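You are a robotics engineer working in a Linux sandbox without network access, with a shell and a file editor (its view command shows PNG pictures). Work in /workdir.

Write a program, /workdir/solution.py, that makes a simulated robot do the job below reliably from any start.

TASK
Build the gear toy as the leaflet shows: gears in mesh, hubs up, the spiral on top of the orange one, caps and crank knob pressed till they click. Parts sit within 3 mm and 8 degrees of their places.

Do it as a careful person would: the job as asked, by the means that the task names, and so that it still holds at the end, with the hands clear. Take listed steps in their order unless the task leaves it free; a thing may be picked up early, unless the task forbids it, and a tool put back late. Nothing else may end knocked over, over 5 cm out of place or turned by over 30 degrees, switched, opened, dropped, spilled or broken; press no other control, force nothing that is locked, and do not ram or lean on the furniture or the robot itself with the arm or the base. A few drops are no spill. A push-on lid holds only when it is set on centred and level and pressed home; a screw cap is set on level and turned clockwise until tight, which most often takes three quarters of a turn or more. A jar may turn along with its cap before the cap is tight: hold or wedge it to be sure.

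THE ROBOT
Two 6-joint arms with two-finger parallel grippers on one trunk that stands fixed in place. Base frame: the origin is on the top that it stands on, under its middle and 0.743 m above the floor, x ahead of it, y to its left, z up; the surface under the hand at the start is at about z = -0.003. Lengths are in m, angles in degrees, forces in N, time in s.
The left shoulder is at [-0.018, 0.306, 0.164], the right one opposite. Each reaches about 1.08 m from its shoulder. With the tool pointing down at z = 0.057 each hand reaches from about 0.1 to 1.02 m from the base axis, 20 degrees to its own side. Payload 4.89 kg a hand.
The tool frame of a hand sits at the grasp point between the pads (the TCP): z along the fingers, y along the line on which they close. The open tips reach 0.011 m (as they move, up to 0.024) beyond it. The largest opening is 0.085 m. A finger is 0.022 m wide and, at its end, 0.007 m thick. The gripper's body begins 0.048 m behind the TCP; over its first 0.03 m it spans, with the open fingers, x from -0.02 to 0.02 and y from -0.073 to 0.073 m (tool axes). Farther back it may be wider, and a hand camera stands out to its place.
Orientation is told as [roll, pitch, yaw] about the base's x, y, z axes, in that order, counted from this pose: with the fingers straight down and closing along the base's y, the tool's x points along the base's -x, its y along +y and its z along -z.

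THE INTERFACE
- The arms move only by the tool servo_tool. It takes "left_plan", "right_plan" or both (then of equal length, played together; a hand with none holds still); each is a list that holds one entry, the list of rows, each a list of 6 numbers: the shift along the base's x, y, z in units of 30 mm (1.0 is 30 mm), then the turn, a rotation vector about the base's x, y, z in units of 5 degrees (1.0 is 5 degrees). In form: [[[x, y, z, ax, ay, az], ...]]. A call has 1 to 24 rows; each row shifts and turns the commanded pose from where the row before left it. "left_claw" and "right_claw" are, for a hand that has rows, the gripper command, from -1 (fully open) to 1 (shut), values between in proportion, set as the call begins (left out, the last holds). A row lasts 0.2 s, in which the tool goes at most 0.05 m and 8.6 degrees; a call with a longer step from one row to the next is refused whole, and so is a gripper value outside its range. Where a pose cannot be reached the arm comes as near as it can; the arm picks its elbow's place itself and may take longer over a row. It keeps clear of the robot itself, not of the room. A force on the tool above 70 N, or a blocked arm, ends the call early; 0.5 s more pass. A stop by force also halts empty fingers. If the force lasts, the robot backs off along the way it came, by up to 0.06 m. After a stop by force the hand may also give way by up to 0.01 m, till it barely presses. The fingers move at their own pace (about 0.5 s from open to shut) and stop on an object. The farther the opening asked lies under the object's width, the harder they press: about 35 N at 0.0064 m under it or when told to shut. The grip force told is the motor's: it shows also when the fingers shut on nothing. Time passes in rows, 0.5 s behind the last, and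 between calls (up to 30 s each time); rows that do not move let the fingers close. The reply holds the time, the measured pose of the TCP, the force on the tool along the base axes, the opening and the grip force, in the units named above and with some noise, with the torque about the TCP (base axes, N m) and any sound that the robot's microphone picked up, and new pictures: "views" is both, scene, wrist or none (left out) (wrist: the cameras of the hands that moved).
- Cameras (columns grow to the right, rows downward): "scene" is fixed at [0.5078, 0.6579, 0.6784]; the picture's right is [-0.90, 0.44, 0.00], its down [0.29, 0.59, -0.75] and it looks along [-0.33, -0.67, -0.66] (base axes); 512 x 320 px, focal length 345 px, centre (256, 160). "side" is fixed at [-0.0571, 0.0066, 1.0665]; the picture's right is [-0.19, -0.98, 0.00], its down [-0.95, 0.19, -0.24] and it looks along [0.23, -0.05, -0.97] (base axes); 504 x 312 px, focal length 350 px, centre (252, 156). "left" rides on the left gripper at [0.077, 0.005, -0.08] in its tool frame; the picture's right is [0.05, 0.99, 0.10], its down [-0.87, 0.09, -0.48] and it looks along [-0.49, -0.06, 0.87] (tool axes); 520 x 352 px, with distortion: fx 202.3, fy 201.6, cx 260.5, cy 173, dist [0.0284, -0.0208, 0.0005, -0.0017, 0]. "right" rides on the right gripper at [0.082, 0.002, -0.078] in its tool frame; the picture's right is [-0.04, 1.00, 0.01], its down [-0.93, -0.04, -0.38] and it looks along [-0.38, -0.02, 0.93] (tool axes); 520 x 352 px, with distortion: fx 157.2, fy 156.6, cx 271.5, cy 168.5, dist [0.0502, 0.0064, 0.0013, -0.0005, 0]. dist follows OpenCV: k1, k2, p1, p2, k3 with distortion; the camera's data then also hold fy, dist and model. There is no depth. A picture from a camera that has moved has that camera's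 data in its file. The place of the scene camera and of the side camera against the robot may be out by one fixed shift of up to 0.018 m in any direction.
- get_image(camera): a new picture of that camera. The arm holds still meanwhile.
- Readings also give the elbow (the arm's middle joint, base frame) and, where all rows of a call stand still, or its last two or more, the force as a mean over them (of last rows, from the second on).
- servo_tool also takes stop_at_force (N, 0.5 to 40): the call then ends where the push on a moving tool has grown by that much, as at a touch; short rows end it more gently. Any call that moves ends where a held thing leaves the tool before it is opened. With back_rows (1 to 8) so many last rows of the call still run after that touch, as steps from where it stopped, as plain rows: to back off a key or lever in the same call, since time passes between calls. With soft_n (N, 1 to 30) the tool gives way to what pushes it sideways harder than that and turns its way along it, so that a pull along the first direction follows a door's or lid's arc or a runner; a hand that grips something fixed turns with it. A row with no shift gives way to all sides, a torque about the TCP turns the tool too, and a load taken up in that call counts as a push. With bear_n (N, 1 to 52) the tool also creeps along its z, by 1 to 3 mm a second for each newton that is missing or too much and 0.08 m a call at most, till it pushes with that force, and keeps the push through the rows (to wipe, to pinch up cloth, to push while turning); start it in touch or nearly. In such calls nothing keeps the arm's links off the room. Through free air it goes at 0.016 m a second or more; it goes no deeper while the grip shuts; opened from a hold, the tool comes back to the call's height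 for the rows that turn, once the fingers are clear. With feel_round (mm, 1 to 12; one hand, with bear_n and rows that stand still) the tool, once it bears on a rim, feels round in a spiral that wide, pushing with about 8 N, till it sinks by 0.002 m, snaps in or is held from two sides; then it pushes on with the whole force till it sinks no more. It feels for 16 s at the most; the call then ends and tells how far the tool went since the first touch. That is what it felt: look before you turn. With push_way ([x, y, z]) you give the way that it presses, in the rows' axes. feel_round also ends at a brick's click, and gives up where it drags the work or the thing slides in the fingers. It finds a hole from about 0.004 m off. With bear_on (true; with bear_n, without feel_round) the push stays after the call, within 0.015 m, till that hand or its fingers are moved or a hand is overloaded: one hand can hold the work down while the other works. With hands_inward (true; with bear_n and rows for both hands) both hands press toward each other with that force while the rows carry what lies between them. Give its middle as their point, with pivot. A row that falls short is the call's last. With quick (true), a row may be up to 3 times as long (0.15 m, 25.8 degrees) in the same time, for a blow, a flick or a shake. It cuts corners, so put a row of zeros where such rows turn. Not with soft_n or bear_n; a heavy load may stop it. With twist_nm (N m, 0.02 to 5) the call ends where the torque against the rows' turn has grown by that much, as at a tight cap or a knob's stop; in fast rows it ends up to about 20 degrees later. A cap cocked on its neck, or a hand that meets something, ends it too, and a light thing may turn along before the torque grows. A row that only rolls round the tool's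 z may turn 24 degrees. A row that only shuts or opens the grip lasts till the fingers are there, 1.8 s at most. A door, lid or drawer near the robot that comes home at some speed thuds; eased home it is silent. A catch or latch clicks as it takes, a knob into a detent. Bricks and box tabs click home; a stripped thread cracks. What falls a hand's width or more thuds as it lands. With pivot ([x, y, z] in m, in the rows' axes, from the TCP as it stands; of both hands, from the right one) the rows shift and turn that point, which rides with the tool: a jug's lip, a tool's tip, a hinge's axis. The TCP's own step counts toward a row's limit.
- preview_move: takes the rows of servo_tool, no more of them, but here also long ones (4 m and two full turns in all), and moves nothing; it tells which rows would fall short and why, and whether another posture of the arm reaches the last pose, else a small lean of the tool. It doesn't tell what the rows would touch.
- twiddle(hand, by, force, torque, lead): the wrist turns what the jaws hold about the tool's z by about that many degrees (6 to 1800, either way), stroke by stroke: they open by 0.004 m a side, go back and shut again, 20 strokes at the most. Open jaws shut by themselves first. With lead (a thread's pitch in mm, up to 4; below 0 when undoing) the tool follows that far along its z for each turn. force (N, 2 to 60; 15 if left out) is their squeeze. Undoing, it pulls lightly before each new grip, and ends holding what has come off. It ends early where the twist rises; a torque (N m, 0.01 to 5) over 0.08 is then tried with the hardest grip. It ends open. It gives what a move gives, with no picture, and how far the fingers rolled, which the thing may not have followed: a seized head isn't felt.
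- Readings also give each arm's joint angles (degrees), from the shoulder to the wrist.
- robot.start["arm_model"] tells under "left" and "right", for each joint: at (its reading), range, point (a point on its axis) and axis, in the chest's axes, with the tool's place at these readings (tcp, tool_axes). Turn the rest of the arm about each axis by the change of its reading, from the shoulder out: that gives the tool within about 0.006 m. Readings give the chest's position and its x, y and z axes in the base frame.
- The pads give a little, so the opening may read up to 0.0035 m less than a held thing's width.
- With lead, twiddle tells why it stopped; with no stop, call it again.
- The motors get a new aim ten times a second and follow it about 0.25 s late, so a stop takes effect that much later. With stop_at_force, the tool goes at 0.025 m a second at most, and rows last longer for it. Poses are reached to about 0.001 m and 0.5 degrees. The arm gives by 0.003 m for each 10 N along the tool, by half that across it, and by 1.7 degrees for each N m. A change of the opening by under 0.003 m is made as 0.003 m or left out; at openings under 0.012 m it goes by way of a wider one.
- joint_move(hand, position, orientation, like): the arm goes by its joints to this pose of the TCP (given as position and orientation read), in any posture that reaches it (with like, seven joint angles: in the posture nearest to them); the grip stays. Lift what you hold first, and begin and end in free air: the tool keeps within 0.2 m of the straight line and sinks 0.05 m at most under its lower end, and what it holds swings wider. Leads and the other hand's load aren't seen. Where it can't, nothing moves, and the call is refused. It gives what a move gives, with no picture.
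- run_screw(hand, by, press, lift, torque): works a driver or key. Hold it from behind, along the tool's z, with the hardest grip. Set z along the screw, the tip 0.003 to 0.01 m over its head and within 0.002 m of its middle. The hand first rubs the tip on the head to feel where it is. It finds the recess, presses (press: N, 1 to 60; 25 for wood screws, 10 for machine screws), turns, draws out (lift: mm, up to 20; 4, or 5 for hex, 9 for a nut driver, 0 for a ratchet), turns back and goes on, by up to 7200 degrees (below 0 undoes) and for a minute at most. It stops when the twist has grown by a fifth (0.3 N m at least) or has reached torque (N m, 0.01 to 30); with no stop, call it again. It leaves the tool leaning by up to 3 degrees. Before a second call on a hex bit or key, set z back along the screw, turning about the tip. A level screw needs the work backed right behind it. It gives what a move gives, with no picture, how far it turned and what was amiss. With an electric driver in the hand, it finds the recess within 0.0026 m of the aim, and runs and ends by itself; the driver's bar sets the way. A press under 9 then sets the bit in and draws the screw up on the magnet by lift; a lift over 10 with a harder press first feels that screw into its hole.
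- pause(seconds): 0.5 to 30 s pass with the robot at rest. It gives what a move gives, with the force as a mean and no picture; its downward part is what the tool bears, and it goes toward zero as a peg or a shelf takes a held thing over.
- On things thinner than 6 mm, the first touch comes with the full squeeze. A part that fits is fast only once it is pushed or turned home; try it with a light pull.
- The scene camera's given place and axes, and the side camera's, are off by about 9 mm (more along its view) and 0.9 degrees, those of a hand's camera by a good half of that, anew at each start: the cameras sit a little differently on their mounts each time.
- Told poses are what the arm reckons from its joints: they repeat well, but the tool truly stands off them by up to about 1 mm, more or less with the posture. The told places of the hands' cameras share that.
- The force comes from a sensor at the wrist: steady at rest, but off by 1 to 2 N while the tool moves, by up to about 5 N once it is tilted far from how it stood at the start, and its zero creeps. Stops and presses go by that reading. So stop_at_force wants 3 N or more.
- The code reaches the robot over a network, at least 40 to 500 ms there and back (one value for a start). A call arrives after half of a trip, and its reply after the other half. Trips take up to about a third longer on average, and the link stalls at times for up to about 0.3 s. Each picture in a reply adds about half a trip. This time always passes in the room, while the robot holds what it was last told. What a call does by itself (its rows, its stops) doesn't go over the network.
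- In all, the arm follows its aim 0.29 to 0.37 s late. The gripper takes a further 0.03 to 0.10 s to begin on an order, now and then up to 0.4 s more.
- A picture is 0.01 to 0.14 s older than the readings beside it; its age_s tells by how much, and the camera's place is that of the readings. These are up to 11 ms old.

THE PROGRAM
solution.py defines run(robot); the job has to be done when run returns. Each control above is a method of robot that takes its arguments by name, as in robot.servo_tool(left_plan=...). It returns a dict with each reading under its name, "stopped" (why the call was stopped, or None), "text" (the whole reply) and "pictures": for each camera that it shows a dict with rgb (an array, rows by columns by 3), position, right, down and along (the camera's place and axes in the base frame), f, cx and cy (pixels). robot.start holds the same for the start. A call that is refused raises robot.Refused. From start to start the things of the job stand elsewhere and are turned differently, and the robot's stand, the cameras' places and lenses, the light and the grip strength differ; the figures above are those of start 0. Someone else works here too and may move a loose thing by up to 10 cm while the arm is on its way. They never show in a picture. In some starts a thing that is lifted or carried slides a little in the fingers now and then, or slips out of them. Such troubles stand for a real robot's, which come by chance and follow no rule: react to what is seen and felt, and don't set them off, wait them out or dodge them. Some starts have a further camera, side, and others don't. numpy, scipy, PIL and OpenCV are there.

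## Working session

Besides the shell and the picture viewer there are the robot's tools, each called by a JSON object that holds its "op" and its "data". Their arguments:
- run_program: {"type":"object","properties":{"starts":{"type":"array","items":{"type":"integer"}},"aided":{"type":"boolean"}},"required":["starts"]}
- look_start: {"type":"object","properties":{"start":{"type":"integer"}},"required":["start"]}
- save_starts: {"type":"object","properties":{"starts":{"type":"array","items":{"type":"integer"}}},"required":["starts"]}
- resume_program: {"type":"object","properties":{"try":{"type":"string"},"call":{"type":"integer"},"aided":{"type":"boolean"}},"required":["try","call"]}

Start 0 reads:
time_s: 0.0
left_position: [0.4737, -0.0272, 0.2983]
left_orientation: [-0.1, 0.0, 0.0]
left_ft_force: [0.0, 0.0, 0.0]
left_ft_torque: [0.0, 0.0, 0.0]
left_width: 0.0851
left_grasp_force: 0.1
left_joint angles: [34.5, 14.1, 0.0, 81.2, 95.3, 89.9, 34.4]
left_elbow: [0.1412, 0.3561, 0.5757]
right_position: [0.383, -0.41, 0.3107]
right_orientation: [0.0, 0.0, 0.0]
right_ft_force: [0.0, 0.0, 0.0]
right_ft_torque: [0.0, 0.0, 0.0]
right_width: 0.0851
right_grasp_force: 0.0
right_joint angles: [-22.8, -27.8, 0.0, 115.9, 88.2, 90.0, -22.8]
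right_elbow: [-0.1201, -0.337, 0.5401]
chest position: [0.0001, 0.0, 0.1639]
chest axes: [[1.0, 0.0004, 0.0], [-0.0004, 1.0, 0.0], [0.0, 0.0, 1.0]]
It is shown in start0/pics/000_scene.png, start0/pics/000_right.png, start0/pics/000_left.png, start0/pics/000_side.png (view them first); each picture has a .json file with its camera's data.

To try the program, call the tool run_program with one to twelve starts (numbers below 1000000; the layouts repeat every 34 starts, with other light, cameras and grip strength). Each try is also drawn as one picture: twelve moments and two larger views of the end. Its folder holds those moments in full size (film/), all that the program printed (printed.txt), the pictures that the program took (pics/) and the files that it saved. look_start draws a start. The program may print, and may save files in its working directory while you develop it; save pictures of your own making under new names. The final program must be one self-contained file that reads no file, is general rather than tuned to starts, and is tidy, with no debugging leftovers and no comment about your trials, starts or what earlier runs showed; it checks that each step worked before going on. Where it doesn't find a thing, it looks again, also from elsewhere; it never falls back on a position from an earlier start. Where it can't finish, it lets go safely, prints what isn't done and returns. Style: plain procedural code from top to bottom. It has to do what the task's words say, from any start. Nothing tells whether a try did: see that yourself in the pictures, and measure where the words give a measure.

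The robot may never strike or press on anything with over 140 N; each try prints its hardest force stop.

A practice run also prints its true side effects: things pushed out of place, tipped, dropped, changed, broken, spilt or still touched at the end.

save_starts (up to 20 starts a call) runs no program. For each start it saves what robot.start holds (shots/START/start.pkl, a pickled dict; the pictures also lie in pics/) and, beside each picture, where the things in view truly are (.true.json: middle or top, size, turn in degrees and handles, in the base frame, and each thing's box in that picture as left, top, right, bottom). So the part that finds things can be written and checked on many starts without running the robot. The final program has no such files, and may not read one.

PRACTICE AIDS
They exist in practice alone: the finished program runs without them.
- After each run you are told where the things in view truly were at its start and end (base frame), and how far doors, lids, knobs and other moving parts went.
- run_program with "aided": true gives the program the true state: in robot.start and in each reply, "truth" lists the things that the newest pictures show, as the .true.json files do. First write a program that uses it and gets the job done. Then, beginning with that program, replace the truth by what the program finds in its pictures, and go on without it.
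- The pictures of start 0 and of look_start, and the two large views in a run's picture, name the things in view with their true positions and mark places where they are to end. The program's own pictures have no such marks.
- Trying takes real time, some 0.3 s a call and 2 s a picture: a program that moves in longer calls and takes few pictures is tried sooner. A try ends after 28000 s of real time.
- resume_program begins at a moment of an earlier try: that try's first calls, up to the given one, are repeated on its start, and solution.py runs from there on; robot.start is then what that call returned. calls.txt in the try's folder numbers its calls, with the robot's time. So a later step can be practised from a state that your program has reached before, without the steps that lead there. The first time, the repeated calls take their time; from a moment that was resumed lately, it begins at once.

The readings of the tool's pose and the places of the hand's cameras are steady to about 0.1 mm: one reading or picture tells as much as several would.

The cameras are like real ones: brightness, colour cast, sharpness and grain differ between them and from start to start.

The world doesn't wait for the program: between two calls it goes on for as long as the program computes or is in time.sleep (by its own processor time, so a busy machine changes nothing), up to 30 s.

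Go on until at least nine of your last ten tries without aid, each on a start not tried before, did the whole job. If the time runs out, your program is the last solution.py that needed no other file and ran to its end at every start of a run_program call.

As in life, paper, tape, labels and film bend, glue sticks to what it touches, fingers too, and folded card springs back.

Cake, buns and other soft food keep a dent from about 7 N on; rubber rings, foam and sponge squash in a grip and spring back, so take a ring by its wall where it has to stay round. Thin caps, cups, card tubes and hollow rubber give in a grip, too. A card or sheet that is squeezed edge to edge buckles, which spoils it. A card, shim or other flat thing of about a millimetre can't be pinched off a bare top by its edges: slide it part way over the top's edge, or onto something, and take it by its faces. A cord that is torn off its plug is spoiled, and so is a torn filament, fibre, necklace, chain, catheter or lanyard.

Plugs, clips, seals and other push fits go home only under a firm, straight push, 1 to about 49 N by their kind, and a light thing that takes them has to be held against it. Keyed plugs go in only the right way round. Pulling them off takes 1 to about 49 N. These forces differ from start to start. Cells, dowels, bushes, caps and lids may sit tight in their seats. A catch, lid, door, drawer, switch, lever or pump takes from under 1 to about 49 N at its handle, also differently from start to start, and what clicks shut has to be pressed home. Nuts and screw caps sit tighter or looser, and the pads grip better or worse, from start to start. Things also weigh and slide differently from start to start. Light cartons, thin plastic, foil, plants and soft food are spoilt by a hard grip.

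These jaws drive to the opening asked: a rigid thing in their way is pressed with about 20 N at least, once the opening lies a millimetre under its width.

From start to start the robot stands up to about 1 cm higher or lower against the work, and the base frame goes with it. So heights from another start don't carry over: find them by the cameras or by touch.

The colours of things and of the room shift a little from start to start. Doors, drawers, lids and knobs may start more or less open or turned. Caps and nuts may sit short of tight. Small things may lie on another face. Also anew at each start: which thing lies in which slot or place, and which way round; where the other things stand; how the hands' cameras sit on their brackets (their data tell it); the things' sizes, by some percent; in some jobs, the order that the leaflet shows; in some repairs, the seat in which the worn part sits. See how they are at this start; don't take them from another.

```bash
cd /workdir; ls -laR . | head -50; cat start0/pics/*.json
```

```text
.:
total 16
drwxr-xr-x  4 agent agent 4096 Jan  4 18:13 .
drwxr-xr-x 22 root  root  4096 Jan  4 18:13 ..
drwxr-xr-x  2 agent agent 4096 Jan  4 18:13 pics
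drwxr-xr-x  3 agent agent 4096 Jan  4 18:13 start0

./pics:
total 8
drwxr-xr-x 2 agent agent 4096 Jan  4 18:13 .
drwxr-xr-x 4 agent agent 4096 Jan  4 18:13 ..

./start0:
total 12
drwxr-xr-x 3 agent agent 4096 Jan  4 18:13 .
drwxr-xr-x 4 agent agent 4096 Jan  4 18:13 ..
drwxr-xr-x 2 agent agent 4096 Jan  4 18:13 pics

./start0/pics:
total 960
drwxr-xr-x 2 agent agent   4096 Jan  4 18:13 .
drwxr-xr-x 3 agent agent   4096 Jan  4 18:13 ..
-rw-r--r-- 1 agent agent    279 Jan  1  1970 000_left.json
-rw-r--r-- 1 agent agent 239044 Jan  1  1970 000_left.png
-rw-r--r-- 1 agent agent    277 Jan  1  1970 000_right.json
-rw-r--r-- 1 agent agent 209257 Jan  1  1970 000_right.png
-rw-r--r-- 1 agent agent    197 Jan  1  1970 000_scene.json
-rw-r--r-- 1 agent agent 253839 Jan  1  1970 000_scene.png
-rw-r--r-- 1 agent agent    197 Jan  1  1970 000_side.json
-rw-r--r-- 1 agent agent 246690 Jan  1  1970 000_side.png
{"position": [0.3961, -0.0215, 0.3778], "right": [-0.046, 0.9941, -0.0983], "down": [0.8703, 0.0882, 0.4846], "along": [0.4904, -0.0633, -0.8692], "f": 202.3, "cx": 260.5, "cy": 173.0, "fy": 201.6, "dist": [0.0284, -0.0208, 0.0005, -0.0017, 0], "model": "radial", "age_s": 0.036}{"position": [0.3016, -0.4089, 0.3881], "right": [0.0444, 0.999, -0.0055], "down": [0.9253, -0.039, 0.3772], "along": [0.3766, -0.0218, -0.9261], "f": 157.2, "cx": 271.5, "cy": 168.5, "fy": 156.6, "dist": [0.0502, 0.0064, 0.0013, -0.0005, 0], "model": "radial", "age_s": 0.055}{"position": [0.5078, 0.6579, 0.6784], "right": [-0.8993, 0.4372, 0.0], "down": [0.2892, 0.5948, -0.7501], "along": [-0.328, -0.6746, -0.6614], "f": 345.2, "cx": 256.0, "cy": 160.0, "age_s": 0.071}{"position": [-0.0571, 0.0066, 1.0665], "right": [-0.194, -0.981, 0.0], "down": [-0.9525, 0.1883, -0.2395], "along": [0.235, -0.0465, -0.9709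], "f": 350.0, "cx": 252.0, "cy": 156.0, "age_s": 0.061}
```

View /workdir/start0/pics/000_scene.png

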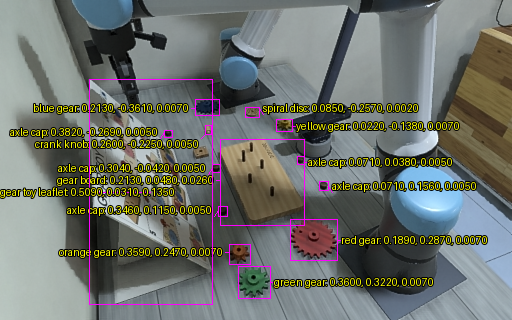

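View /workdir/start0/pics/000_right.png

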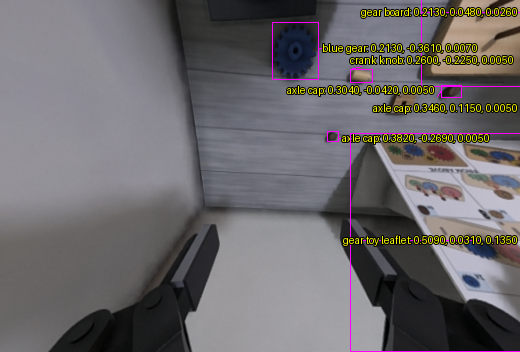

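View /workdir/start0/pics/000_left.png

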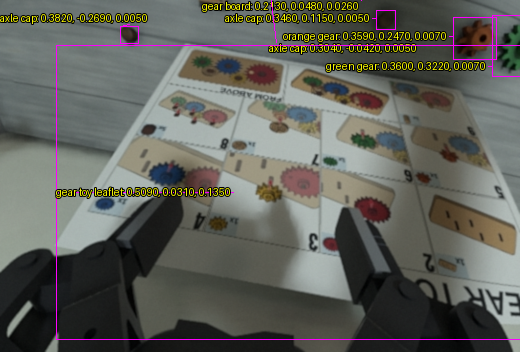

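View /workdir/start0/pics/000_side.png

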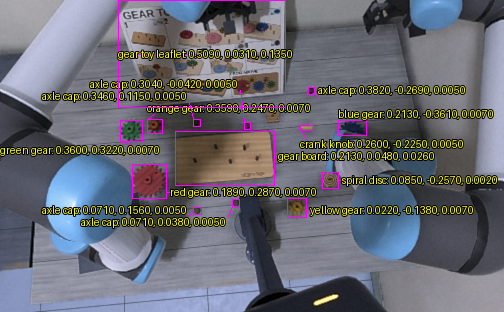

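{"op": "save_starts", "data": {"starts": [0,1,2,3,4,5,6,7,8,9,10,11,12,13,14,15,16,17,18,19]}}

```text
shots/0: start.pkl, pics/000_scene.true.json, pics/000_right.true.json, pics/000_left.true.json, pics/000_side.true.json
shots/1: start.pkl, pics/000_scene.true.json, pics/000_right.true.json, pics/000_left.true.json, pics/000_side.true.json
shots/2: start.pkl, pics/000_scene.true.json, pics/000_right.true.json, pics/000_left.true.json, pics/000_side.true.json
shots/3: start.pkl, pics/000_scene.true.json, pics/000_right.true.json, pics/000_left.true.json, pics/000_side.true.json
shots/4: start.pkl, pics/000_scene.true.json, pics/000_right.true.json, pics/000_left.true.json, pics/000_side.true.json
shots/5: start.pkl, pics/000_scene.true.json, pics/000_right.true.json, pics/000_left.true.json, pics/000_side.true.json
shots/6: start.pkl, pics/000_scene.true.json, pics/000_right.true.json, pics/000_left.true.json, pics/000_side.true.json
shots/7: start.pkl, pics/000_scene.true.json, pics/000_right.true.json, pics/000_left.true.json, pics/000_side.true.json
shots/8: start.pkl, pics/000_scene.true.json, pics/000_right.true.json, pics/000_left.true.json, pics/000_side.true.json
shots/9: start.pkl, pics/000_scene.true.json, pics/000_right.true.json, pics/000_left.true.json, pics/000_side.true.json
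shots/10: start.pkl, pics/000_scene.true.json, pics/000_right.true.json, pics/000_left.true.json, pics/000_side.true.json
shots/11: start.pkl, pics/000_scene.true.json, pics/000_right.true.json, pics/000_left.true.json, pics/000_side.true.json
shots/12: start.pkl, pics/000_scene.true.json, pics/000_right.true.json, pics/000_left.true.json, pics/000_side.true.json
shots/13: start.pkl, pics/000_scene.true.json, pics/000_right.true.json, pics/000_left.true.json, pics/000_side.true.json
shots/14: start.pkl, pics/000_scene.true.json, pics/000_right.true.json, pics/000_left.true.json, pics/000_side.true.json
shots/15: start.pkl, pics/000_scene.true.json, pics/000_right.true.json, pics/000_left.true.json, pics/000_side.true.json
shots/16: start.pkl, pics/000_scene.true.json, pics/000_right.true.json, pics/000_left.true.json, pics/000_side.true.json
shots/17: start.pkl, pics/000_scene.true.json, pics/000_right.true.json, pics/000_left.true.json, pics/000_side.true.json
shots/18: start.pkl, pics/000_scene.true.json, pics/000_right.true.json, pics/000_left.true.json, pics/000_side.true.json
shots/19: start.pkl, pics/000_scene.true.json, pics/000_right.true.json, pics/000_left.true.json, pics/000_side.true.json
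```

```bash
cd /workdir; ls -R shots | head -40; cat shots/0/pics/*side*.true.json; nproc; free -g; python3 -c "import cv2,scipy,numpy,sys;print(cv2.__version__,scipy.__version__,numpy.__version__,sys.version)"; pip list 2>/dev/null
```

```text
shots:
0
1
10
11
12
13
14
15
16
17
18
19
2
3
4
5
6
7
8
9

shots/0:
pics
start.pkl

shots/0/pics:
000_left.json
000_left.png
000_left.true.json
000_right.json
000_right.png
000_right.true.json
000_scene.json
000_scene.png
000_scene.true.json
000_side.json
000_side.png
000_side.true.json

{"time_s": 0.0, "things": [{"name": "gear board", "centre": [0.213, 0.048, 0.026], "size": [0.295, 0.146, 0.058], "yaw": -96.0, "tilt": 0, "foot_top_z": [-0.003, 0.055], "box": [175, 131, 274, 185]}, {"name": "red gear", "centre": [0.189, 0.287, 0.007], "size": [0.106, 0.106, 0.021], "yaw": -56.0, "tilt": 0, "foot_top_z": [-0.003, 0.018], "box": [132, 164, 166, 198]}, {"name": "yellow gear", "centre": [0.022, -0.138, 0.007], "size": [0.057, 0.055, 0.021], "yaw": -103.0, "tilt": 0, "foot_top_z": [-0.003, 0.018], "box": [287, 198, 306, 217]}, {"name": "blue gear", "centre": [0.213, -0.361, 0.007], "size": [0.087, 0.087, 0.021], "yaw": 82.0, "tilt": 0, "foot_top_z": [-0.003, 0.018], "box": [338, 120, 366, 135]}, {"name": "orange gear", "centre": [0.359, 0.247, 0.007], "size": [0.047, 0.047, 0.021], "yaw": 102.0, "tilt": 0, "foot_top_z": [-0.003, 0.018], "box": [147, 119, 162, 133]}, {"name": "green gear", "centre": [0.36, 0.322, 0.007], "size": [0.067, 0.067, 0.021], "yaw": 7.0, "tilt": 0, "foot_top_z": [-0.003, 0.018], "box": [120, 120, 142, 141]}, {"name": "spiral disc", "centre": [0.085, -0.257, 0.002], "size": [0.049, 0.049, 0.009], "yaw": 125.0, "tilt": 0, "foot_top_z": [-0.003, 0.006], "box": [322, 172, 338, 188]}, {"name": "axle cap", "centre":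 [0.346, 0.115, 0.005], "size": [0.021, 0.021, 0.015], "yaw": 132.0, "tilt": 0, "foot_top_z": [-0.003, 0.012], "box": [193, 119, 200, 126]}, {"name": "axle cap", "centre": [0.304, -0.042, 0.005], "size": [0.021, 0.021, 0.015], "yaw": 36.0, "tilt": 0, "foot_top_z": [-0.003, 0.012], "box": [244, 122, 250, 129]}, {"name": "axle cap", "centre": [0.071, 0.156, 0.005], "size": [0.021, 0.021, 0.015], "yaw": 8.0, "tilt": 0, "foot_top_z": [-0.003, 0.012], "box": [193, 207, 201, 214]}, {"name": "axle cap", "centre": [0.071, 0.038, 0.005], "size": [0.021, 0.021, 0.015], "yaw": 25.0, "tilt": 0, "foot_top_z": [-0.003, 0.012], "box": [232, 199, 239, 206]}, {"name": "axle cap", "centre": [0.382, -0.269, 0.005], "size": [0.021, 0.021, 0.015], "yaw": 118.0, "tilt": 0, "foot_top_z": [-0.003, 0.012], "box": [308, 87, 314, 94]}, {"name": "crank knob", "centre": [0.26, -0.225, 0.005], "size": [0.017, 0.017, 0.04], "yaw": -103.0, "tilt": 90, "foot_top_z": [-0.003, 0.014], "box": [300, 125, 313, 130]}, {"name": "gear toy leaflet", "centre": [0.509, 0.031, 0.135], "size": [0.438, 0.201, 0.277], "yaw": -95.0, "tilt": 0, "foot_top_z": [-0.003, 0.274], "box": [118, 0, 285, 107]}]}2
               total        used        free      shared  buff/cache   available
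Mem:               3           0           3           0           0           3
Swap:              0           0           0
4.12.0 1.16.1 2.3.5 3.13.15 (main, Aug  5 2026, 12:25:43) [GCC 15.3.0]
```

{"op": "save_starts", "data": {"starts": [20,21,22,23,24,25,26,27,28,29,30,31,32,33,34,35,36,37,38,39]}}

```text
shots/20: start.pkl, pics/000_scene.true.json, pics/000_right.true.json, pics/000_left.true.json, pics/000_side.true.json
shots/21: start.pkl, pics/000_scene.true.json, pics/000_right.true.json, pics/000_left.true.json, pics/000_side.true.json
shots/22: start.pkl, pics/000_scene.true.json, pics/000_right.true.json, pics/000_left.true.json, pics/000_side.true.json
shots/23: start.pkl, pics/000_scene.true.json, pics/000_right.true.json, pics/000_left.true.json, pics/000_side.true.json
shots/24: start.pkl, pics/000_scene.true.json, pics/000_right.true.json, pics/000_left.true.json, pics/000_side.true.json
shots/25: start.pkl, pics/000_scene.true.json, pics/000_right.true.json, pics/000_left.true.json, pics/000_side.true.json
shots/26: start.pkl, pics/000_scene.true.json, pics/000_right.true.json, pics/000_left.true.json, pics/000_side.true.json
shots/27: start.pkl, pics/000_scene.true.json, pics/000_right.true.json, pics/000_left.true.json, pics/000_side.true.json
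shots/28: start.pkl, pics/000_scene.true.json, pics/000_right.true.json, pics/000_left.true.json, pics/000_side.true.json
shots/29: start.pkl, pics/000_scene.true.json, pics/000_right.true.json, pics/000_left.true.json, pics/000_side.true.json
shots/30: start.pkl, pics/000_scene.true.json, pics/000_right.true.json, pics/000_left.true.json, pics/000_side.true.json
shots/31: start.pkl, pics/000_scene.true.json, pics/000_right.true.json, pics/000_left.true.json, pics/000_side.true.json
shots/32: start.pkl, pics/000_scene.true.json, pics/000_right.true.json, pics/000_left.true.json, pics/000_side.true.json
shots/33: start.pkl, pics/000_scene.true.json, pics/000_right.true.json, pics/000_left.true.json, pics/000_side.true.json
shots/34: start.pkl, pics/000_scene.true.json, pics/000_right.true.json, pics/000_left.true.json, pics/000_side.true.json
shots/35: start.pkl, pics/000_scene.true.json, pics/000_right.true.json, pics/000_left.true.json, pics/000_side.true.json
shots/36: start.pkl, pics/000_scene.true.json, pics/000_right.true.json, pics/000_left.true.json, pics/000_side.true.json
shots/37: start.pkl, pics/000_scene.true.json, pics/000_right.true.json, pics/000_left.true.json, pics/000_side.true.json
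shots/38: start.pkl, pics/000_scene.true.json, pics/000_right.true.json, pics/000_left.true.json, pics/000_side.true.json
shots/39: start.pkl, pics/000_scene.true.json, pics/000_right.true.json, pics/000_left.true.json, pics/000_side.true.json
```

```bash
cd /workdir; mkdir -p dev; cat > dev/lst.py <<'E'
import json,glob,sys,pickle
for s in range(int(sys.argv[1]),int(sys.argv[2])):
    T={}
    for f in glob.glob(f'shots/{s}/pics/*.true.json'):
        for t in json.load(open(f))['things']:
            T[(t['name'],tuple(t['centre']))]=t
    st=pickle.load(open(f'shots/{s}/start.pkl','rb'))
    print('START',s,list(st['pictures']),st['left_position'],st['right_position'],st['left_orientation'],st['right_orientation'])
    for k in sorted(T):
        t=T[k];print('  ',t['name'],t['centre'],t['size'],t['yaw'],t['tilt'],t['foot_top_z'],{a:b for a,b in t.items() if a not in('name','centre','size','yaw','tilt','foot_top_z','box')} or '')
E
python3 dev/lst.py 1 7; python3 - <<'E'
import pickle
st=pickle.load(open('shots/0/start.pkl','rb'))
for k,v in st.items():
    if k!='pictures': print(k,':',v)
print({k:(v if k!='rgb' else v.shape) for k,v in st['pictures']['left'].items()})
E
```

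```text
START 1 ['scene', 'right', 'left', 'side'] [0.4796, 0.2909, 0.3234] [0.5935, -0.146, 0.2968] [0.0, 0.0, 0.0] [0.0, 0.0, 0.0]
   axle cap [0.26, -0.183, 0.007] [0.02, 0.02, 0.015] 165.0 0 [0.0, 0.014] 
   axle cap [0.354, 0.199, 0.007] [0.02, 0.02, 0.015] 72.0 0 [0.0, 0.014] 
   axle cap [0.387, -0.018, 0.007] [0.02, 0.02, 0.015] -82.0 0 [0.0, 0.014] 
   axle cap [0.426, 0.257, 0.007] [0.02, 0.02, 0.015] 91.0 0 [0.0, 0.014] 
   axle cap [0.434, -0.031, 0.007] [0.02, 0.02, 0.015] 172.0 0 [0.0, 0.014] 
   blue gear [0.196, 0.399, 0.01] [0.085, 0.085, 0.02] 20.0 0 [0.0, 0.02] 
   crank knob [0.334, 0.138, 0.008] [0.016, 0.016, 0.04] -177.0 90 [0.0, 0.016] 
   gear board [0.236, 0.017, 0.028] [0.29, 0.143, 0.057] -76.0 0 [0.0, 0.057] 
   gear toy leaflet [0.594, 0.001, 0.134] [0.426, 0.195, 0.269] -83.0 0 [0.0, 0.269] 
   green gear [0.451, -0.217, 0.01] [0.066, 0.066, 0.02] -144.0 0 [0.0, 0.02] 
   orange gear [0.243, 0.249, 0.01] [0.046, 0.046, 0.02] 16.0 0 [0.0, 0.02] 
   red gear [0.081, 0.216, 0.01] [0.105, 0.105, 0.02] -142.0 0 [0.0, 0.02] 
   spiral disc [0.325, -0.38, 0.004] [0.048, 0.048, 0.009] 82.0 0 [0.0, 0.009] 
   yellow gear [0.262, -0.303, 0.01] [0.056, 0.054, 0.02] 112.0 0 [0.0, 0.02] 
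START 2 ['scene', 'right', 'left', 'side'] [0.3877, -0.0257, 0.3372] [0.3532, -0.4364, 0.3165] [-0.1, 0.0, 0.0] [-0.2, 0.0, 0.2]
   axle cap [0.107, -0.072, 0.001] [0.021, 0.021, 0.015] -91.0 0 [-0.007, 0.008] 
   axle cap [0.146, 0.152, 0.001] [0.021, 0.021, 0.015] -129.0 0 [-0.007, 0.008] 
   axle cap [0.224, -0.02, 0.001] [0.021, 0.021, 0.015] 27.0 0 [-0.007, 0.008] 
   axle cap [0.447, 0.162, 0.001] [0.021, 0.021, 0.015] -74.0 0 [-0.007, 0.008] 
   axle cap [0.455, 0.26, 0.001] [0.021, 0.021, 0.015] -81.0 0 [-0.007, 0.008] 
   blue gear [0.405, -0.22, 0.004] [0.086, 0.086, 0.021] -158.0 0 [-0.007, 0.014] 
   crank knob [0.331, -0.41, 0.002] [0.017, 0.017, 0.04] -16.0 90 [-0.007, 0.01] 
   gear board [0.335, 0.027, 0.023] [0.295, 0.145, 0.058] -91.0 0 [-0.007, 0.052] 
   gear toy leaflet [0.606, 0.116, 0.119] [0.399, 0.183, 0.252] -89.0 0 [-0.007, 0.245] 
   green gear [0.348, 0.251, 0.004] [0.067, 0.067, 0.021] 106.0 0 [-0.007, 0.014] 
   orange gear [0.322, 0.405, 0.004] [0.047, 0.047, 0.021] 147.0 0 [-0.007, 0.014] 
   red gear [0.183, 0.329, 0.004] [0.106, 0.106, 0.021] 79.0 0 [-0.007, 0.014] 
   spiral disc [0.135, -0.257, -0.002] [0.049, 0.049, 0.009] 137.0 0 [-0.007, 0.002] 
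   yellow gear [0.254, -0.198, 0.004] [0.057, 0.055, 0.021] -65.0 0 [-0.007, 0.014] 
START 3 ['scene', 'right', 'left', 'side'] [0.5526, 0.428, 0.2509] [0.558, -0.0573, 0.3081] [0.0, 0.0, 0.0] [0.0, 0.0, 0.0]
   axle cap [0.191, -0.23, -0.002] [0.021, 0.021, 0.015] -129.0 0 [-0.01, 0.005] 
   axle cap [0.295, -0.124, -0.002] [0.021, 0.021, 0.015] -44.0 0 [-0.01, 0.005] 
   axle cap [0.313, 0.377, -0.002] [0.021, 0.021, 0.015] 114.0 0 [-0.01, 0.005] 
   axle cap [0.329, 0.306, -0.002] [0.021, 0.021, 0.015] 37.0 0 [-0.01, 0.005] 
   axle cap [0.424, 0.106, -0.002] [0.021, 0.021, 0.015] 122.0 0 [-0.01, 0.005] 
   blue gear [0.464, 0.333, 0.001] [0.087, 0.087, 0.021] 11.0 0 [-0.01, 0.011] 
   crank knob [0.224, -0.314, -0.001] [0.017, 0.017, 0.041] -12.0 90 [-0.01, 0.007] 
   gear board [0.272, 0.064, 0.02] [0.297, 0.146, 0.059] -92.0 0 [-0.01, 0.049] 
   gear toy leaflet [0.598, 0.103, 0.114] [0.392, 0.18, 0.248] -92.0 0 [-0.01, 0.238] 
   green gear [0.364, -0.236, 0.001] [0.067, 0.067, 0.021] 22.0 0 [-0.01, 0.011] 
   orange gear [0.287, 0.444, 0.001] [0.047, 0.047, 0.021] 116.0 0 [-0.01, 0.011] 
   red gear [0.102, 0.27, 0.001] [0.107, 0.107, 0.021] 103.0 0 [-0.01, 0.011] 
   spiral disc [0.096, -0.002, -0.005] [0.049, 0.049, 0.009] -123.0 0 [-0.01, -0.001] 
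   yellow gear [0.047, -0.113, 0.001] [0.057, 0.055, 0.021] 143.0 0 [-0.01, 0.011] 
START 4 ['scene', 'right', 'left', 'side'] [0.592, 0.0429, 0.2754] [0.4685, -0.3077, 0.3249] [0.0, 0.0, 0.0] [0.0, -0.1, 0.1]
   axle cap [0.202, 0.13, -0.002] [0.02, 0.02, 0.014] -90.0 0 [-0.009, 0.005] 
   axle cap [0.21, -0.092, -0.002] [0.02, 0.02, 0.014] 31.0 0 [-0.009, 0.005] 
   axle cap [0.302, 0.314, -0.002] [0.02, 0.02, 0.014] 50.0 0 [-0.009, 0.005] 
   axle cap [0.434, 0.25, -0.002] [0.02, 0.02, 0.014] 59.0 0 [-0.009, 0.005] 
   axle cap [0.449, 0.155, -0.002] [0.02, 0.02, 0.014] -111.0 0 [-0.009, 0.005] 
   blue gear [0.476, -0.252, 0.0] [0.082, 0.082, 0.02] -137.0 0 [-0.009, 0.01] 
   crank knob [0.34, -0.271, -0.001] [0.016, 0.016, 0.038] 109.0 90 [-0.009, 0.006] 
   gear board [0.328, 0.034, 0.018] [0.28, 0.138, 0.055] -93.0 0 [-0.009, 0.046] 
   gear toy leaflet [0.609, 0.048, 0.134] [0.453, 0.208, 0.286] -89.0 0 [-0.009, 0.277] 
   green gear [0.43, 0.389, 0.0] [0.063, 0.063, 0.02] 69.0 0 [-0.009, 0.01] 
   orange gear [0.261, 0.252, 0.0] [0.045, 0.045, 0.02] -22.0 0 [-0.009, 0.01] 
   red gear [0.287, 0.413, 0.0] [0.101, 0.101, 0.02] 54.0 0 [-0.009, 0.01] 
   spiral disc [0.181, -0.331, -0.005] [0.047, 0.047, 0.008] -88.0 0 [-0.009, -0.001] 
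   yellow gear [0.233, -0.243, 0.0] [0.054, 0.052, 0.02] -2.0 0 [-0.009, 0.01] 
START 5 ['scene', 'right', 'left', 'side'] [0.4747, -0.0146, 0.2771] [0.3464, -0.4423, 0.2628] [0.0, -0.1, 0.0] [-0.2, 0.0, 0.2]
   axle cap [0.138, -0.097, 0.006] [0.02, 0.02, 0.015] -37.0 0 [-0.001, 0.013] 
   axle cap [0.285, -0.259, 0.006] [0.02, 0.02, 0.015] 21.0 0 [-0.001, 0.013] 
   axle cap [0.341, 0.241, 0.006] [0.02, 0.02, 0.015] -53.0 0 [-0.001, 0.013] 
   axle cap [0.441, 0.179, 0.006] [0.02, 0.02, 0.015] 8.0 0 [-0.001, 0.013] 
   axle cap [0.486, -0.022, 0.006] [0.02, 0.02, 0.015] 85.0 0 [-0.001, 0.013] 
   blue gear [0.475, -0.225, 0.009] [0.085, 0.085, 0.02] 104.0 0 [-0.001, 0.019] 
   crank knob [0.19, -0.284, 0.007] [0.016, 0.016, 0.04] -106.0 90 [-0.001, 0.015] 
   gear board [0.313, 0.038, 0.028] [0.291, 0.144, 0.057] 91.0 0 [-0.001, 0.056] 
   gear toy leaflet [0.616, 0.037, 0.123] [0.392, 0.18, 0.247] -88.0 0 [-0.001, 0.246] 
   green gear [0.471, 0.325, 0.009] [0.066, 0.066, 0.02] -52.0 0 [-0.001, 0.019] 
   orange gear [0.271, 0.413, 0.009] [0.047, 0.047, 0.02] 126.0 0 [-0.001, 0.019] 
   red gear [0.186, 0.272, 0.009] [0.105, 0.105, 0.02] -105.0 0 [-0.001, 0.019] 
   spiral disc [0.298, -0.19, 0.003] [0.049, 0.049, 0.009] 173.0 0 [-0.001, 0.008] 
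   yellow gear [0.209, -0.188, 0.009] [0.056, 0.054, 0.02] 45.0 0 [-0.001, 0.019] 
START 6 ['scene', 'right', 'left', 'side'] [0.5937, 0.1666, 0.3298] [0.4699, -0.3071, 0.2374] [0.0, -0.1, 0.0] [0.0, -0.1, 0.0]
   axle cap [0.113, -0.121, 0.001] [0.021, 0.021, 0.015] 172.0 0 [-0.006, 0.008] 
   axle cap [0.288, -0.442, 0.001] [0.021, 0.021, 0.015] 152.0 0 [-0.006, 0.008] 
   axle cap [0.447, 0.173, 0.001] [0.021, 0.021, 0.015] 75.0 0 [-0.006, 0.008] 
   axle cap [0.452, 0.246, 0.001] [0.021, 0.021, 0.015] -47.0 0 [-0.006, 0.008] 
   axle cap [0.465, -0.018, 0.001] [0.021, 0.021, 0.015] 158.0 0 [-0.006, 0.008] 
   blue gear [0.288, 0.145, 0.004] [0.087, 0.087, 0.021] 159.0 0 [-0.006, 0.014] 
   crank knob [0.42, -0.113, 0.002] [0.017, 0.017, 0.04] -52.0 90 [-0.006, 0.01] 
   gear board [0.306, -0.126, 0.023] [0.295, 0.146, 0.058] -97.0 0 [-0.006, 0.052] 
   gear toy leaflet [0.59, -0.133, 0.135] [0.448, 0.205, 0.283] -93.0 0 [-0.006, 0.276] 
   green gear [0.397, 0.082, 0.004] [0.067, 0.067, 0.021] 85.0 0 [-0.006, 0.014] 
   orange gear [0.164, -0.366, 0.004] [0.047, 0.047, 0.021] -165.0 0 [-0.006, 0.014] 
   red gear [0.411, -0.409, 0.004] [0.106, 0.106, 0.021] 180.0 0 [-0.006, 0.014] 
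   spiral disc [0.427, -0.191, -0.002] [0.049, 0.049, 0.009] 160.0 0 [-0.006, 0.002] 
   yellow gear [0.352, 0.255, 0.004] [0.057, 0.055, 0.021] 28.0 0 [-0.006, 0.014] 
stopped : None
text : time_s: 0.0
left_position: [0.4737, -0.0272, 0.2983]
left_orientation: [-0.1, 0.0, 0.0]
left_ft_force: [0.0, 0.0, 0.0]
left_ft_torque: [0.0, 0.0, 0.0]
left_width: 0.0851
left_grasp_force: 0.1
left_joint angles: [34.5, 14.1, 0.0, 81.2, 95.3, 89.9, 34.4]
left_elbow: [0.1412, 0.3561, 0.5757]
right_position: [0.383, -0.41, 0.3107]
right_orientation: [0.0, 0.0, 0.0]
right_ft_force: [0.0, 0.0, 0.0]
right_ft_torque: [0.0, 0.0, 0.0]
right_width: 0.0851
right_grasp_force: 0.0
right_joint angles: [-22.8, -27.8, 0.0, 115.9, 88.2, 90.0, -22.8]
right_elbow: [-0.1201, -0.337, 0.5401]
chest position: [0.0001, 0.0, 0.1639]
chest axes: [[1.0, 0.0004, 0.0], [-0.0004, 1.0, 0.0], [0.0, 0.0, 1.0]]
time_s : 0.0
left_position : [0.4737, -0.0272, 0.2983]
left_orientation : [-0.1, 0.0, 0.0]
left_ft_force : [0.0, 0.0, 0.0]
left_ft_torque : [0.0, 0.0, 0.0]
left_width : 0.0851
left_grasp_force : 0.1
left_joint angles : [34.5, 14.1, 0.0, 81.2, 95.3, 89.9, 34.4]
left_elbow : [0.1412, 0.3561, 0.5757]
right_position : [0.383, -0.41, 0.3107]
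right_orientation : [0.0, 0.0, 0.0]
right_ft_force : [0.0, 0.0, 0.0]
right_ft_torque : [0.0, 0.0, 0.0]
right_width : 0.0851
right_grasp_force : 0.0
right_joint angles : [-22.8, -27.8, 0.0, 115.9, 88.2, 90.0, -22.8]
right_elbow : [-0.1201, -0.337, 0.5401]
chest position : [0.0001, 0.0, 0.1639]
chest axes : [[1.0, 0.0004, 0.0], [-0.0004, 1.0, 0.0], [0.0, 0.0, 1.0]]
arm_model : {'left': {'at': [34.49, 14.11, 0.0, 81.17, 95.34, 89.91, 34.44], 'range': [[-170.0, 170.0], [-95.0, 112.0], [0.0, 0.0], [2.0, 164.0], [-66.0, 273.0], [-170.0, 170.0], [-175.0, 175.0]], 'point': [[0.06, 0.42, 0.0], [-0.0181, 0.3063, 0.0], [-0.0181, 0.3063, 0.0], [0.1414, 0.3556, 0.4122], [0.4631, 0.1345, 0.3762], [0.3912, 0.0298, 0.3762], [0.4737, -0.027, 0.2763]], 'axis': [[0.0, 0.0, -1.0], [0.5663, 0.8242, 0.0], [0.0, 0.0, 0.0], [0.5663, 0.8242, 0.0], [-0.5663, -0.8242, 0.0], [0.8242, -0.5663, 0.0012], [-0.0001, 0.0019, 1.0]], 'slides': [False, False, False, False, False, False, False], 'tcp': [0.4737, -0.0273, 0.1342], 'tool_axes': [[-1.0, 0.0009, -0.0001], [0.0009, 1.0, -0.0019], [0.0001, -0.0019, -1.0]]}, 'right': {'at': [-22.79, -27.76, 0.0, 115.94, 88.2, 90.02, -22.78], 'range': [[-170.0, 170.0], [-95.0, 112.0], [0.0, 0.0], [2.0, 164.0], [-66.0, 273.0], [-170.0, 170.0], [-175.0, 175.0]], 'point': [[0.06, -0.42, 0.0], [0.1134, -0.2928, 0.0], [0.1134, -0.2928, 0.0], [-0.1198, -0.3369, 0.3761], [0.2414, -0.4886, 0.3886], [0.2906, -0.3715, 0.3886], [0.3828, -0.4103, 0.2886]], 'axis': [[0.0, 0.0, 1.0], [0.3873, 0.922, 0.0], [0.0, 0.0, 0.0], [0.3873, 0.922, 0.0], [-0.3873, -0.922, 0.0], [-0.922, 0.3873, -0.0004], [0.0003, -0.0004, -1.0]], 'slides': [False, False, False, False, False, False, False], 'tcp': [0.3829, -0.4104, 0.1466], 'tool_axes': [[-1.0, 0.0002, -0.0003], [0.0002, 1.0, -0.0004], [0.0003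, -0.0004, -1.0]]}}
{'position': array([ 0.3961, -0.0215,  0.3778]), 'right': array([-0.046 ,  0.9941, -0.0983]), 'down': array([0.8703, 0.0882, 0.4846]), 'along': array([ 0.4904, -0.0633, -0.8692]), 'f': 202.3, 'cx': 260.5, 'cy': 173.0, 'fy': 201.6, 'dist': array([ 0.0284, -0.0208,  0.0005, -0.0017,  0.    ]), 'model': 'radial', 'age_s': 0.036, 'rgb': (352, 520, 3)}
```

```bash
cd /workdir; cat > dev/summ.py <<'E'
import json,glob,sys,pickle
import numpy as np
from collections import defaultdict
D=defaultdict(list)
for s in range(40):
    T={}
    for f in glob.glob(f'shots/{s}/pics/*.true.json'):
        for t in json.load(open(f))['things']:
            T[(t['name'],tuple(t['centre']))]=t
    st=pickle.load(open(f'shots/{s}/start.pkl','rb'))
    b=[t for t in T.values() if t['name']=='gear board'][0]
    l=[t for t in T.values() if 'leaflet' in t['name']][0]
    print(s,len(T),len(st['pictures']),'board',b['centre'],b['size'],b['yaw'],'leaf',l['centre'],l['size'],l['yaw'],[(t['name'],t['tilt']) for t in T.values() if t['tilt']!=0], st['pictures']['scene']['position'].round(2), st['pictures']['left']['f'],st['pictures']['right']['f'])
    for t in T.values(): D[t['name']].append(t['centre'])
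for k,v in D.items():
    v=np.array(v);print(k,len(v),v.min(0),v.max(0))
E
python3 dev/summ.py
python3 - <<'E'
from PIL import Image
for cam in ['scene','side']:
  for j in range(3):
    W=Image.new('RGB',(520*3,330*4))
    for i in range(12):
        s=j*12+i
        W.paste(Image.open(f'/workdir/shots/{s}/pics/000_{cam}.png'),(i%3*520,i//3*330))
    W.save(f'/workdir/dev/m_{cam}{j}.png')
E
```

```text
0 14 4 board [0.213, 0.048, 0.026] [0.295, 0.146, 0.058] -96.0 leaf [0.509, 0.031, 0.135] [0.438, 0.201, 0.277] -95.0 [('crank knob', 90)] [0.51 0.66 0.68] 202.3 157.2
1 14 4 board [0.236, 0.017, 0.028] [0.29, 0.143, 0.057] -76.0 leaf [0.594, 0.001, 0.134] [0.426, 0.195, 0.269] -83.0 [('crank knob', 90)] [-0.08  0.01  0.82] 192.4 179.9
2 14 4 board [0.335, 0.027, 0.023] [0.295, 0.145, 0.058] -91.0 leaf [0.606, 0.116, 0.119] [0.399, 0.183, 0.252] -89.0 [('crank knob', 90)] [0.39 0.62 0.79] 169.3 175.0
3 14 4 board [0.272, 0.064, 0.02] [0.297, 0.146, 0.059] -92.0 leaf [0.598, 0.103, 0.114] [0.392, 0.18, 0.248] -92.0 [('crank knob', 90)] [0.08 0.25 1.07] 179.0 148.0
4 14 4 board [0.328, 0.034, 0.018] [0.28, 0.138, 0.055] -93.0 leaf [0.609, 0.048, 0.134] [0.453, 0.208, 0.286] -89.0 [('crank knob', 90)] [0.03 0.85 0.63] 209.4 167.8
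5 14 4 board [0.313, 0.038, 0.028] [0.291, 0.144, 0.057] 91.0 leaf [0.616, 0.037, 0.123] [0.392, 0.18, 0.247] -88.0 [('crank knob', 90)] [0.09 0.72 0.67] 165.7 163.1
6 14 4 board [0.306, -0.126, 0.023] [0.295, 0.146, 0.058] -97.0 leaf [0.59, -0.133, 0.135] [0.448, 0.205, 0.283] -93.0 [('crank knob', 90)] [0.23 0.63 0.66] 193.1 181.3
7 14 4 board [0.319, 0.011, 0.02] [0.277, 0.137, 0.055] -88.0 leaf [0.6, 0.047, 0.133] [0.445, 0.204, 0.281] -86.0 [('crank knob', 90)] [0.53 0.86 0.43] 163.4 193.5
8 14 4 board [0.246, 0.03, 0.025] [0.298, 0.147, 0.059] -87.0 leaf [0.514, 0.02, 0.128] [0.419, 0.192, 0.264] -91.0 [('crank knob', 90)] [0.32 0.72 0.7 ] 173.4 166.2
9 14 4 board [0.264, -0.039, 0.022] [0.284, 0.14, 0.056] -83.0 leaf [0.549, -0.015, 0.119] [0.395, 0.181, 0.249] -85.0 [('crank knob', 90)] [0.41 0.66 1.2 ] 154.2 202.3
10 14 4 board [0.285, 0.008, 0.024] [0.288, 0.142, 0.057] -87.0 leaf [0.597, -0.006, 0.12] [0.391, 0.179, 0.247] -80.0 [('crank knob', 90)] [0.43 0.79 1.18] 199.4 177.3
11 14 4 board [0.23, -0.076, 0.022] [0.298, 0.147, 0.059] 111.0 leaf [0.576, -0.034, 0.128] [0.428, 0.196, 0.27] -91.0 [('crank knob', 90)] [0.49 0.65 0.79] 180.7 195.3
12 14 4 board [0.32, 0.022, 0.023] [0.285, 0.14, 0.056] -92.0 leaf [0.614, -0.073, 0.119] [0.393, 0.18, 0.248] -98.0 [('crank knob', 90)] [0.34 0.75 0.68] 168.4 180.3
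13 14 4 board [0.24, 0.02, 0.026] [0.277, 0.137, 0.055] -91.0 leaf [0.549, 0.071, 0.14] [0.449, 0.206, 0.284] -87.0 [('crank knob', 90)] [0.28 0.99 0.44] 249.3 168.8
14 14 4 board [0.262, 0.013, 0.029] [0.3, 0.148, 0.059] 84.0 leaf [0.608, -0.013, 0.133] [0.421, 0.193, 0.266] -86.0 [('crank knob', 90)] [0.49 0.73 0.6 ] 178.6 204.7
15 14 4 board [0.31, 0.051, 0.022] [0.283, 0.14, 0.056] -88.0 leaf [0.589, 0.061, 0.118] [0.393, 0.18, 0.248] -89.0 [('crank knob', 90)] [-0.05 -0.35  0.93] 187.2 180.7
16 14 4 board [0.258, 0.065, 0.019] [0.281, 0.139, 0.056] 1.0 leaf [0.598, 0.084, 0.126] [0.429, 0.197, 0.271] -88.0 [('crank knob', 90)] [0.02 0.84 0.66] 186.7 168.5
17 14 4 board [0.297, -0.019, 0.025] [0.282, 0.139, 0.056] -86.0 leaf [0.573, 0.05, 0.135] [0.436, 0.2, 0.276] -90.0 [('crank knob', 90)] [0.28 0.8  0.67] 200.8 160.7
18 14 4 board [0.275, 0.01, 0.019] [0.286, 0.141, 0.056] -79.0 leaf [0.617, 0.035, 0.114] [0.39, 0.179, 0.246] -86.0 [('crank knob', 90)] [0.32 0.68 0.74] 192.3 171.5
19 14 4 board [0.282, 0.084, 0.023] [0.299, 0.148, 0.059] -88.0 leaf [0.574, 0.073, 0.133] [0.44, 0.202, 0.278] -90.0 [('crank knob', 90)] [0.3  0.79 0.7 ] 171.2 188.1
20 14 4 board [0.312, 0.094, 0.024] [0.29, 0.143, 0.057] -86.0 leaf [0.602, 0.117, 0.128] [0.42, 0.193, 0.265] -86.0 [('crank knob', 90)] [0.06 0.02 1.05] 170.5 164.9
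21 14 4 board [0.317, 0.015, 0.023] [0.284, 0.14, 0.056] -84.0 leaf [0.577, 0.047, 0.123] [0.404, 0.185, 0.255] -83.0 [('crank knob', 90)] [0.3  0.84 0.7 ] 172.6 181.6
22 14 4 board [0.301, -0.001, 0.026] [0.283, 0.14, 0.056] 95.0 leaf [0.594, 0.045, 0.132] [0.424, 0.195, 0.268] -89.0 [('crank knob', 90)] [0.26 0.77 0.6 ] 181.2 173.7
23 13 4 board [0.289, -0.05, 0.018] [0.279, 0.138, 0.055] -87.0 leaf [0.572, 0.025, 0.116] [0.397, 0.182, 0.251] -78.0 [('crank knob', 90)] [-0.09 -0.01  0.81] 185.9 173.0
24 14 4 board [0.317, 0.032, 0.024] [0.297, 0.147, 0.059] -88.0 leaf [0.593, 0.03, 0.137] [0.451, 0.207, 0.285] -87.0 [('crank knob', 90)] [0.26 0.76 0.72] 200.2 219.9
25 14 4 board [0.274, -0.023, 0.021] [0.298, 0.147, 0.059] -89.0 leaf [0.585, -0.043, 0.134] [0.45, 0.206, 0.284] -87.0 [('crank knob', 90)] [-0.06 -0.07  1.02] 154.3 171.4
26 14 4 board [0.303, -0.013, 0.028] [0.299, 0.147, 0.059] -95.0 leaf [0.598, -0.076, 0.137] [0.436, 0.2, 0.276] -95.0 [('crank knob', 90)] [0.25 0.68 0.69] 151.4 178.5
27 14 4 board [0.329, -0.075, 0.023] [0.28, 0.138, 0.055] -106.0 leaf [0.607, -0.063, 0.131] [0.43, 0.197, 0.272] -86.0 [('crank knob', 90)] [0.15 0.71 0.66] 163.7 174.8
28 14 4 board [0.207, 0.0, 0.022] [0.28, 0.138, 0.055] -93.0 leaf [0.51, 0.054, 0.122] [0.405, 0.186, 0.256] -87.0 [('crank knob', 90)] [0.39 0.63 0.76] 164.7 159.4
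29 14 4 board [0.309, 0.036, 0.028] [0.284, 0.14, 0.056] -90.0 leaf [0.602, 0.034, 0.132] [0.42, 0.193, 0.265] -87.0 [('crank knob', 90)] [0.53 0.56 0.69] 164.6 161.8
30 14 4 board [0.295, 0.03, 0.02] [0.297, 0.147, 0.059] -84.0 leaf [0.593, 0.034, 0.127] [0.431, 0.198, 0.272] -84.0 [('crank knob', 90)] [-0.09  0.01  0.81] 153.0 177.1
31 14 4 board [0.293, -0.007, 0.022] [0.279, 0.138, 0.055] -91.0 leaf [0.585, 0.039, 0.134] [0.44, 0.202, 0.278] -89.0 [('crank knob', 90)] [0.42 0.8  0.68] 178.3 174.8
32 14 4 board [0.3, 0.027, 0.024] [0.296, 0.146, 0.058] -87.0 leaf [0.603, 0.068, 0.124] [0.408, 0.187, 0.258] -85.0 [('crank knob', 90)] [-0.07 -0.08  1.11] 179.9 178.8
33 14 4 board [0.329, -0.037, 0.019] [0.28, 0.138, 0.055] -87.0 leaf [0.602, 0.0, 0.133] [0.449, 0.206, 0.284] -83.0 [('crank knob', 90)] [0.33 0.77 0.64] 175.6 158.8
34 14 4 board [0.213, 0.048, 0.026] [0.295, 0.146, 0.058] -96.0 leaf [0.509, 0.031, 0.135] [0.438, 0.201, 0.277] -95.0 [('crank knob', 90)] [-0.02 -0.03  1.07] 165.4 146.1
35 14 4 board [0.236, 0.017, 0.028] [0.29, 0.143, 0.057] -76.0 leaf [0.594, 0.001, 0.134] [0.426, 0.195, 0.269] -83.0 [('crank knob', 90)] [0.21 0.83 0.64] 196.6 207.7
36 14 4 board [0.335, 0.027, 0.023] [0.295, 0.145, 0.058] -91.0 leaf [0.606, 0.116, 0.119] [0.399, 0.183, 0.252] -89.0 [('crank knob', 90)] [0.38 0.68 0.72] 194.0 166.7
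37 13 4 board [0.272, 0.064, 0.02] [0.297, 0.146, 0.059] -92.0 leaf [0.598, 0.103, 0.114] [0.392, 0.18, 0.248] -92.0 [('crank knob', 90)] [-0.52  0.83  0.98] 155.3 172.1
38 14 4 board [0.328, 0.034, 0.018] [0.28, 0.138, 0.055] -93.0 leaf [0.609, 0.048, 0.134] [0.453, 0.208, 0.286] -89.0 [('crank knob', 90)] [0.2  0.82 1.22] 172.2 178.4
39 14 4 board [0.313, 0.038, 0.028] [0.291, 0.144, 0.057] 91.0 leaf [0.616, 0.037, 0.123] [0.392, 0.18, 0.247] -88.0 [('crank knob', 90)] [0.09 0.67 0.73] 152.1 160.6
gear board 40 [ 0.207 -0.126  0.018] [0.335 0.094 0.029]
red gear 40 [ 0.073 -0.409  0.   ] [0.515 0.413 0.01 ]
yellow gear 39 [ 0.022 -0.432  0.   ] [0.468 0.528 0.01 ]
blue gear 40 [ 0.064 -0.361  0.   ] [0.476 0.399 0.01 ]
orange gear 40 [ 0.153 -0.388  0.   ] [0.593 0.521 0.01 ]
green gear 40 [ 0.048 -0.424  0.   ] [0.48  0.432 0.01 ]
spiral disc 40 [ 0.008 -0.494 -0.005] [0.485 0.36  0.004]
axle cap 199 [ 0.015 -0.442 -0.002] [0.525 0.515 0.007]
crank knob 40 [ 0.039 -0.41  -0.001] [0.497 0.213 0.008]
gear toy leaflet 40 [ 0.509 -0.133  0.114] [0.617 0.117 0.14 ]
```

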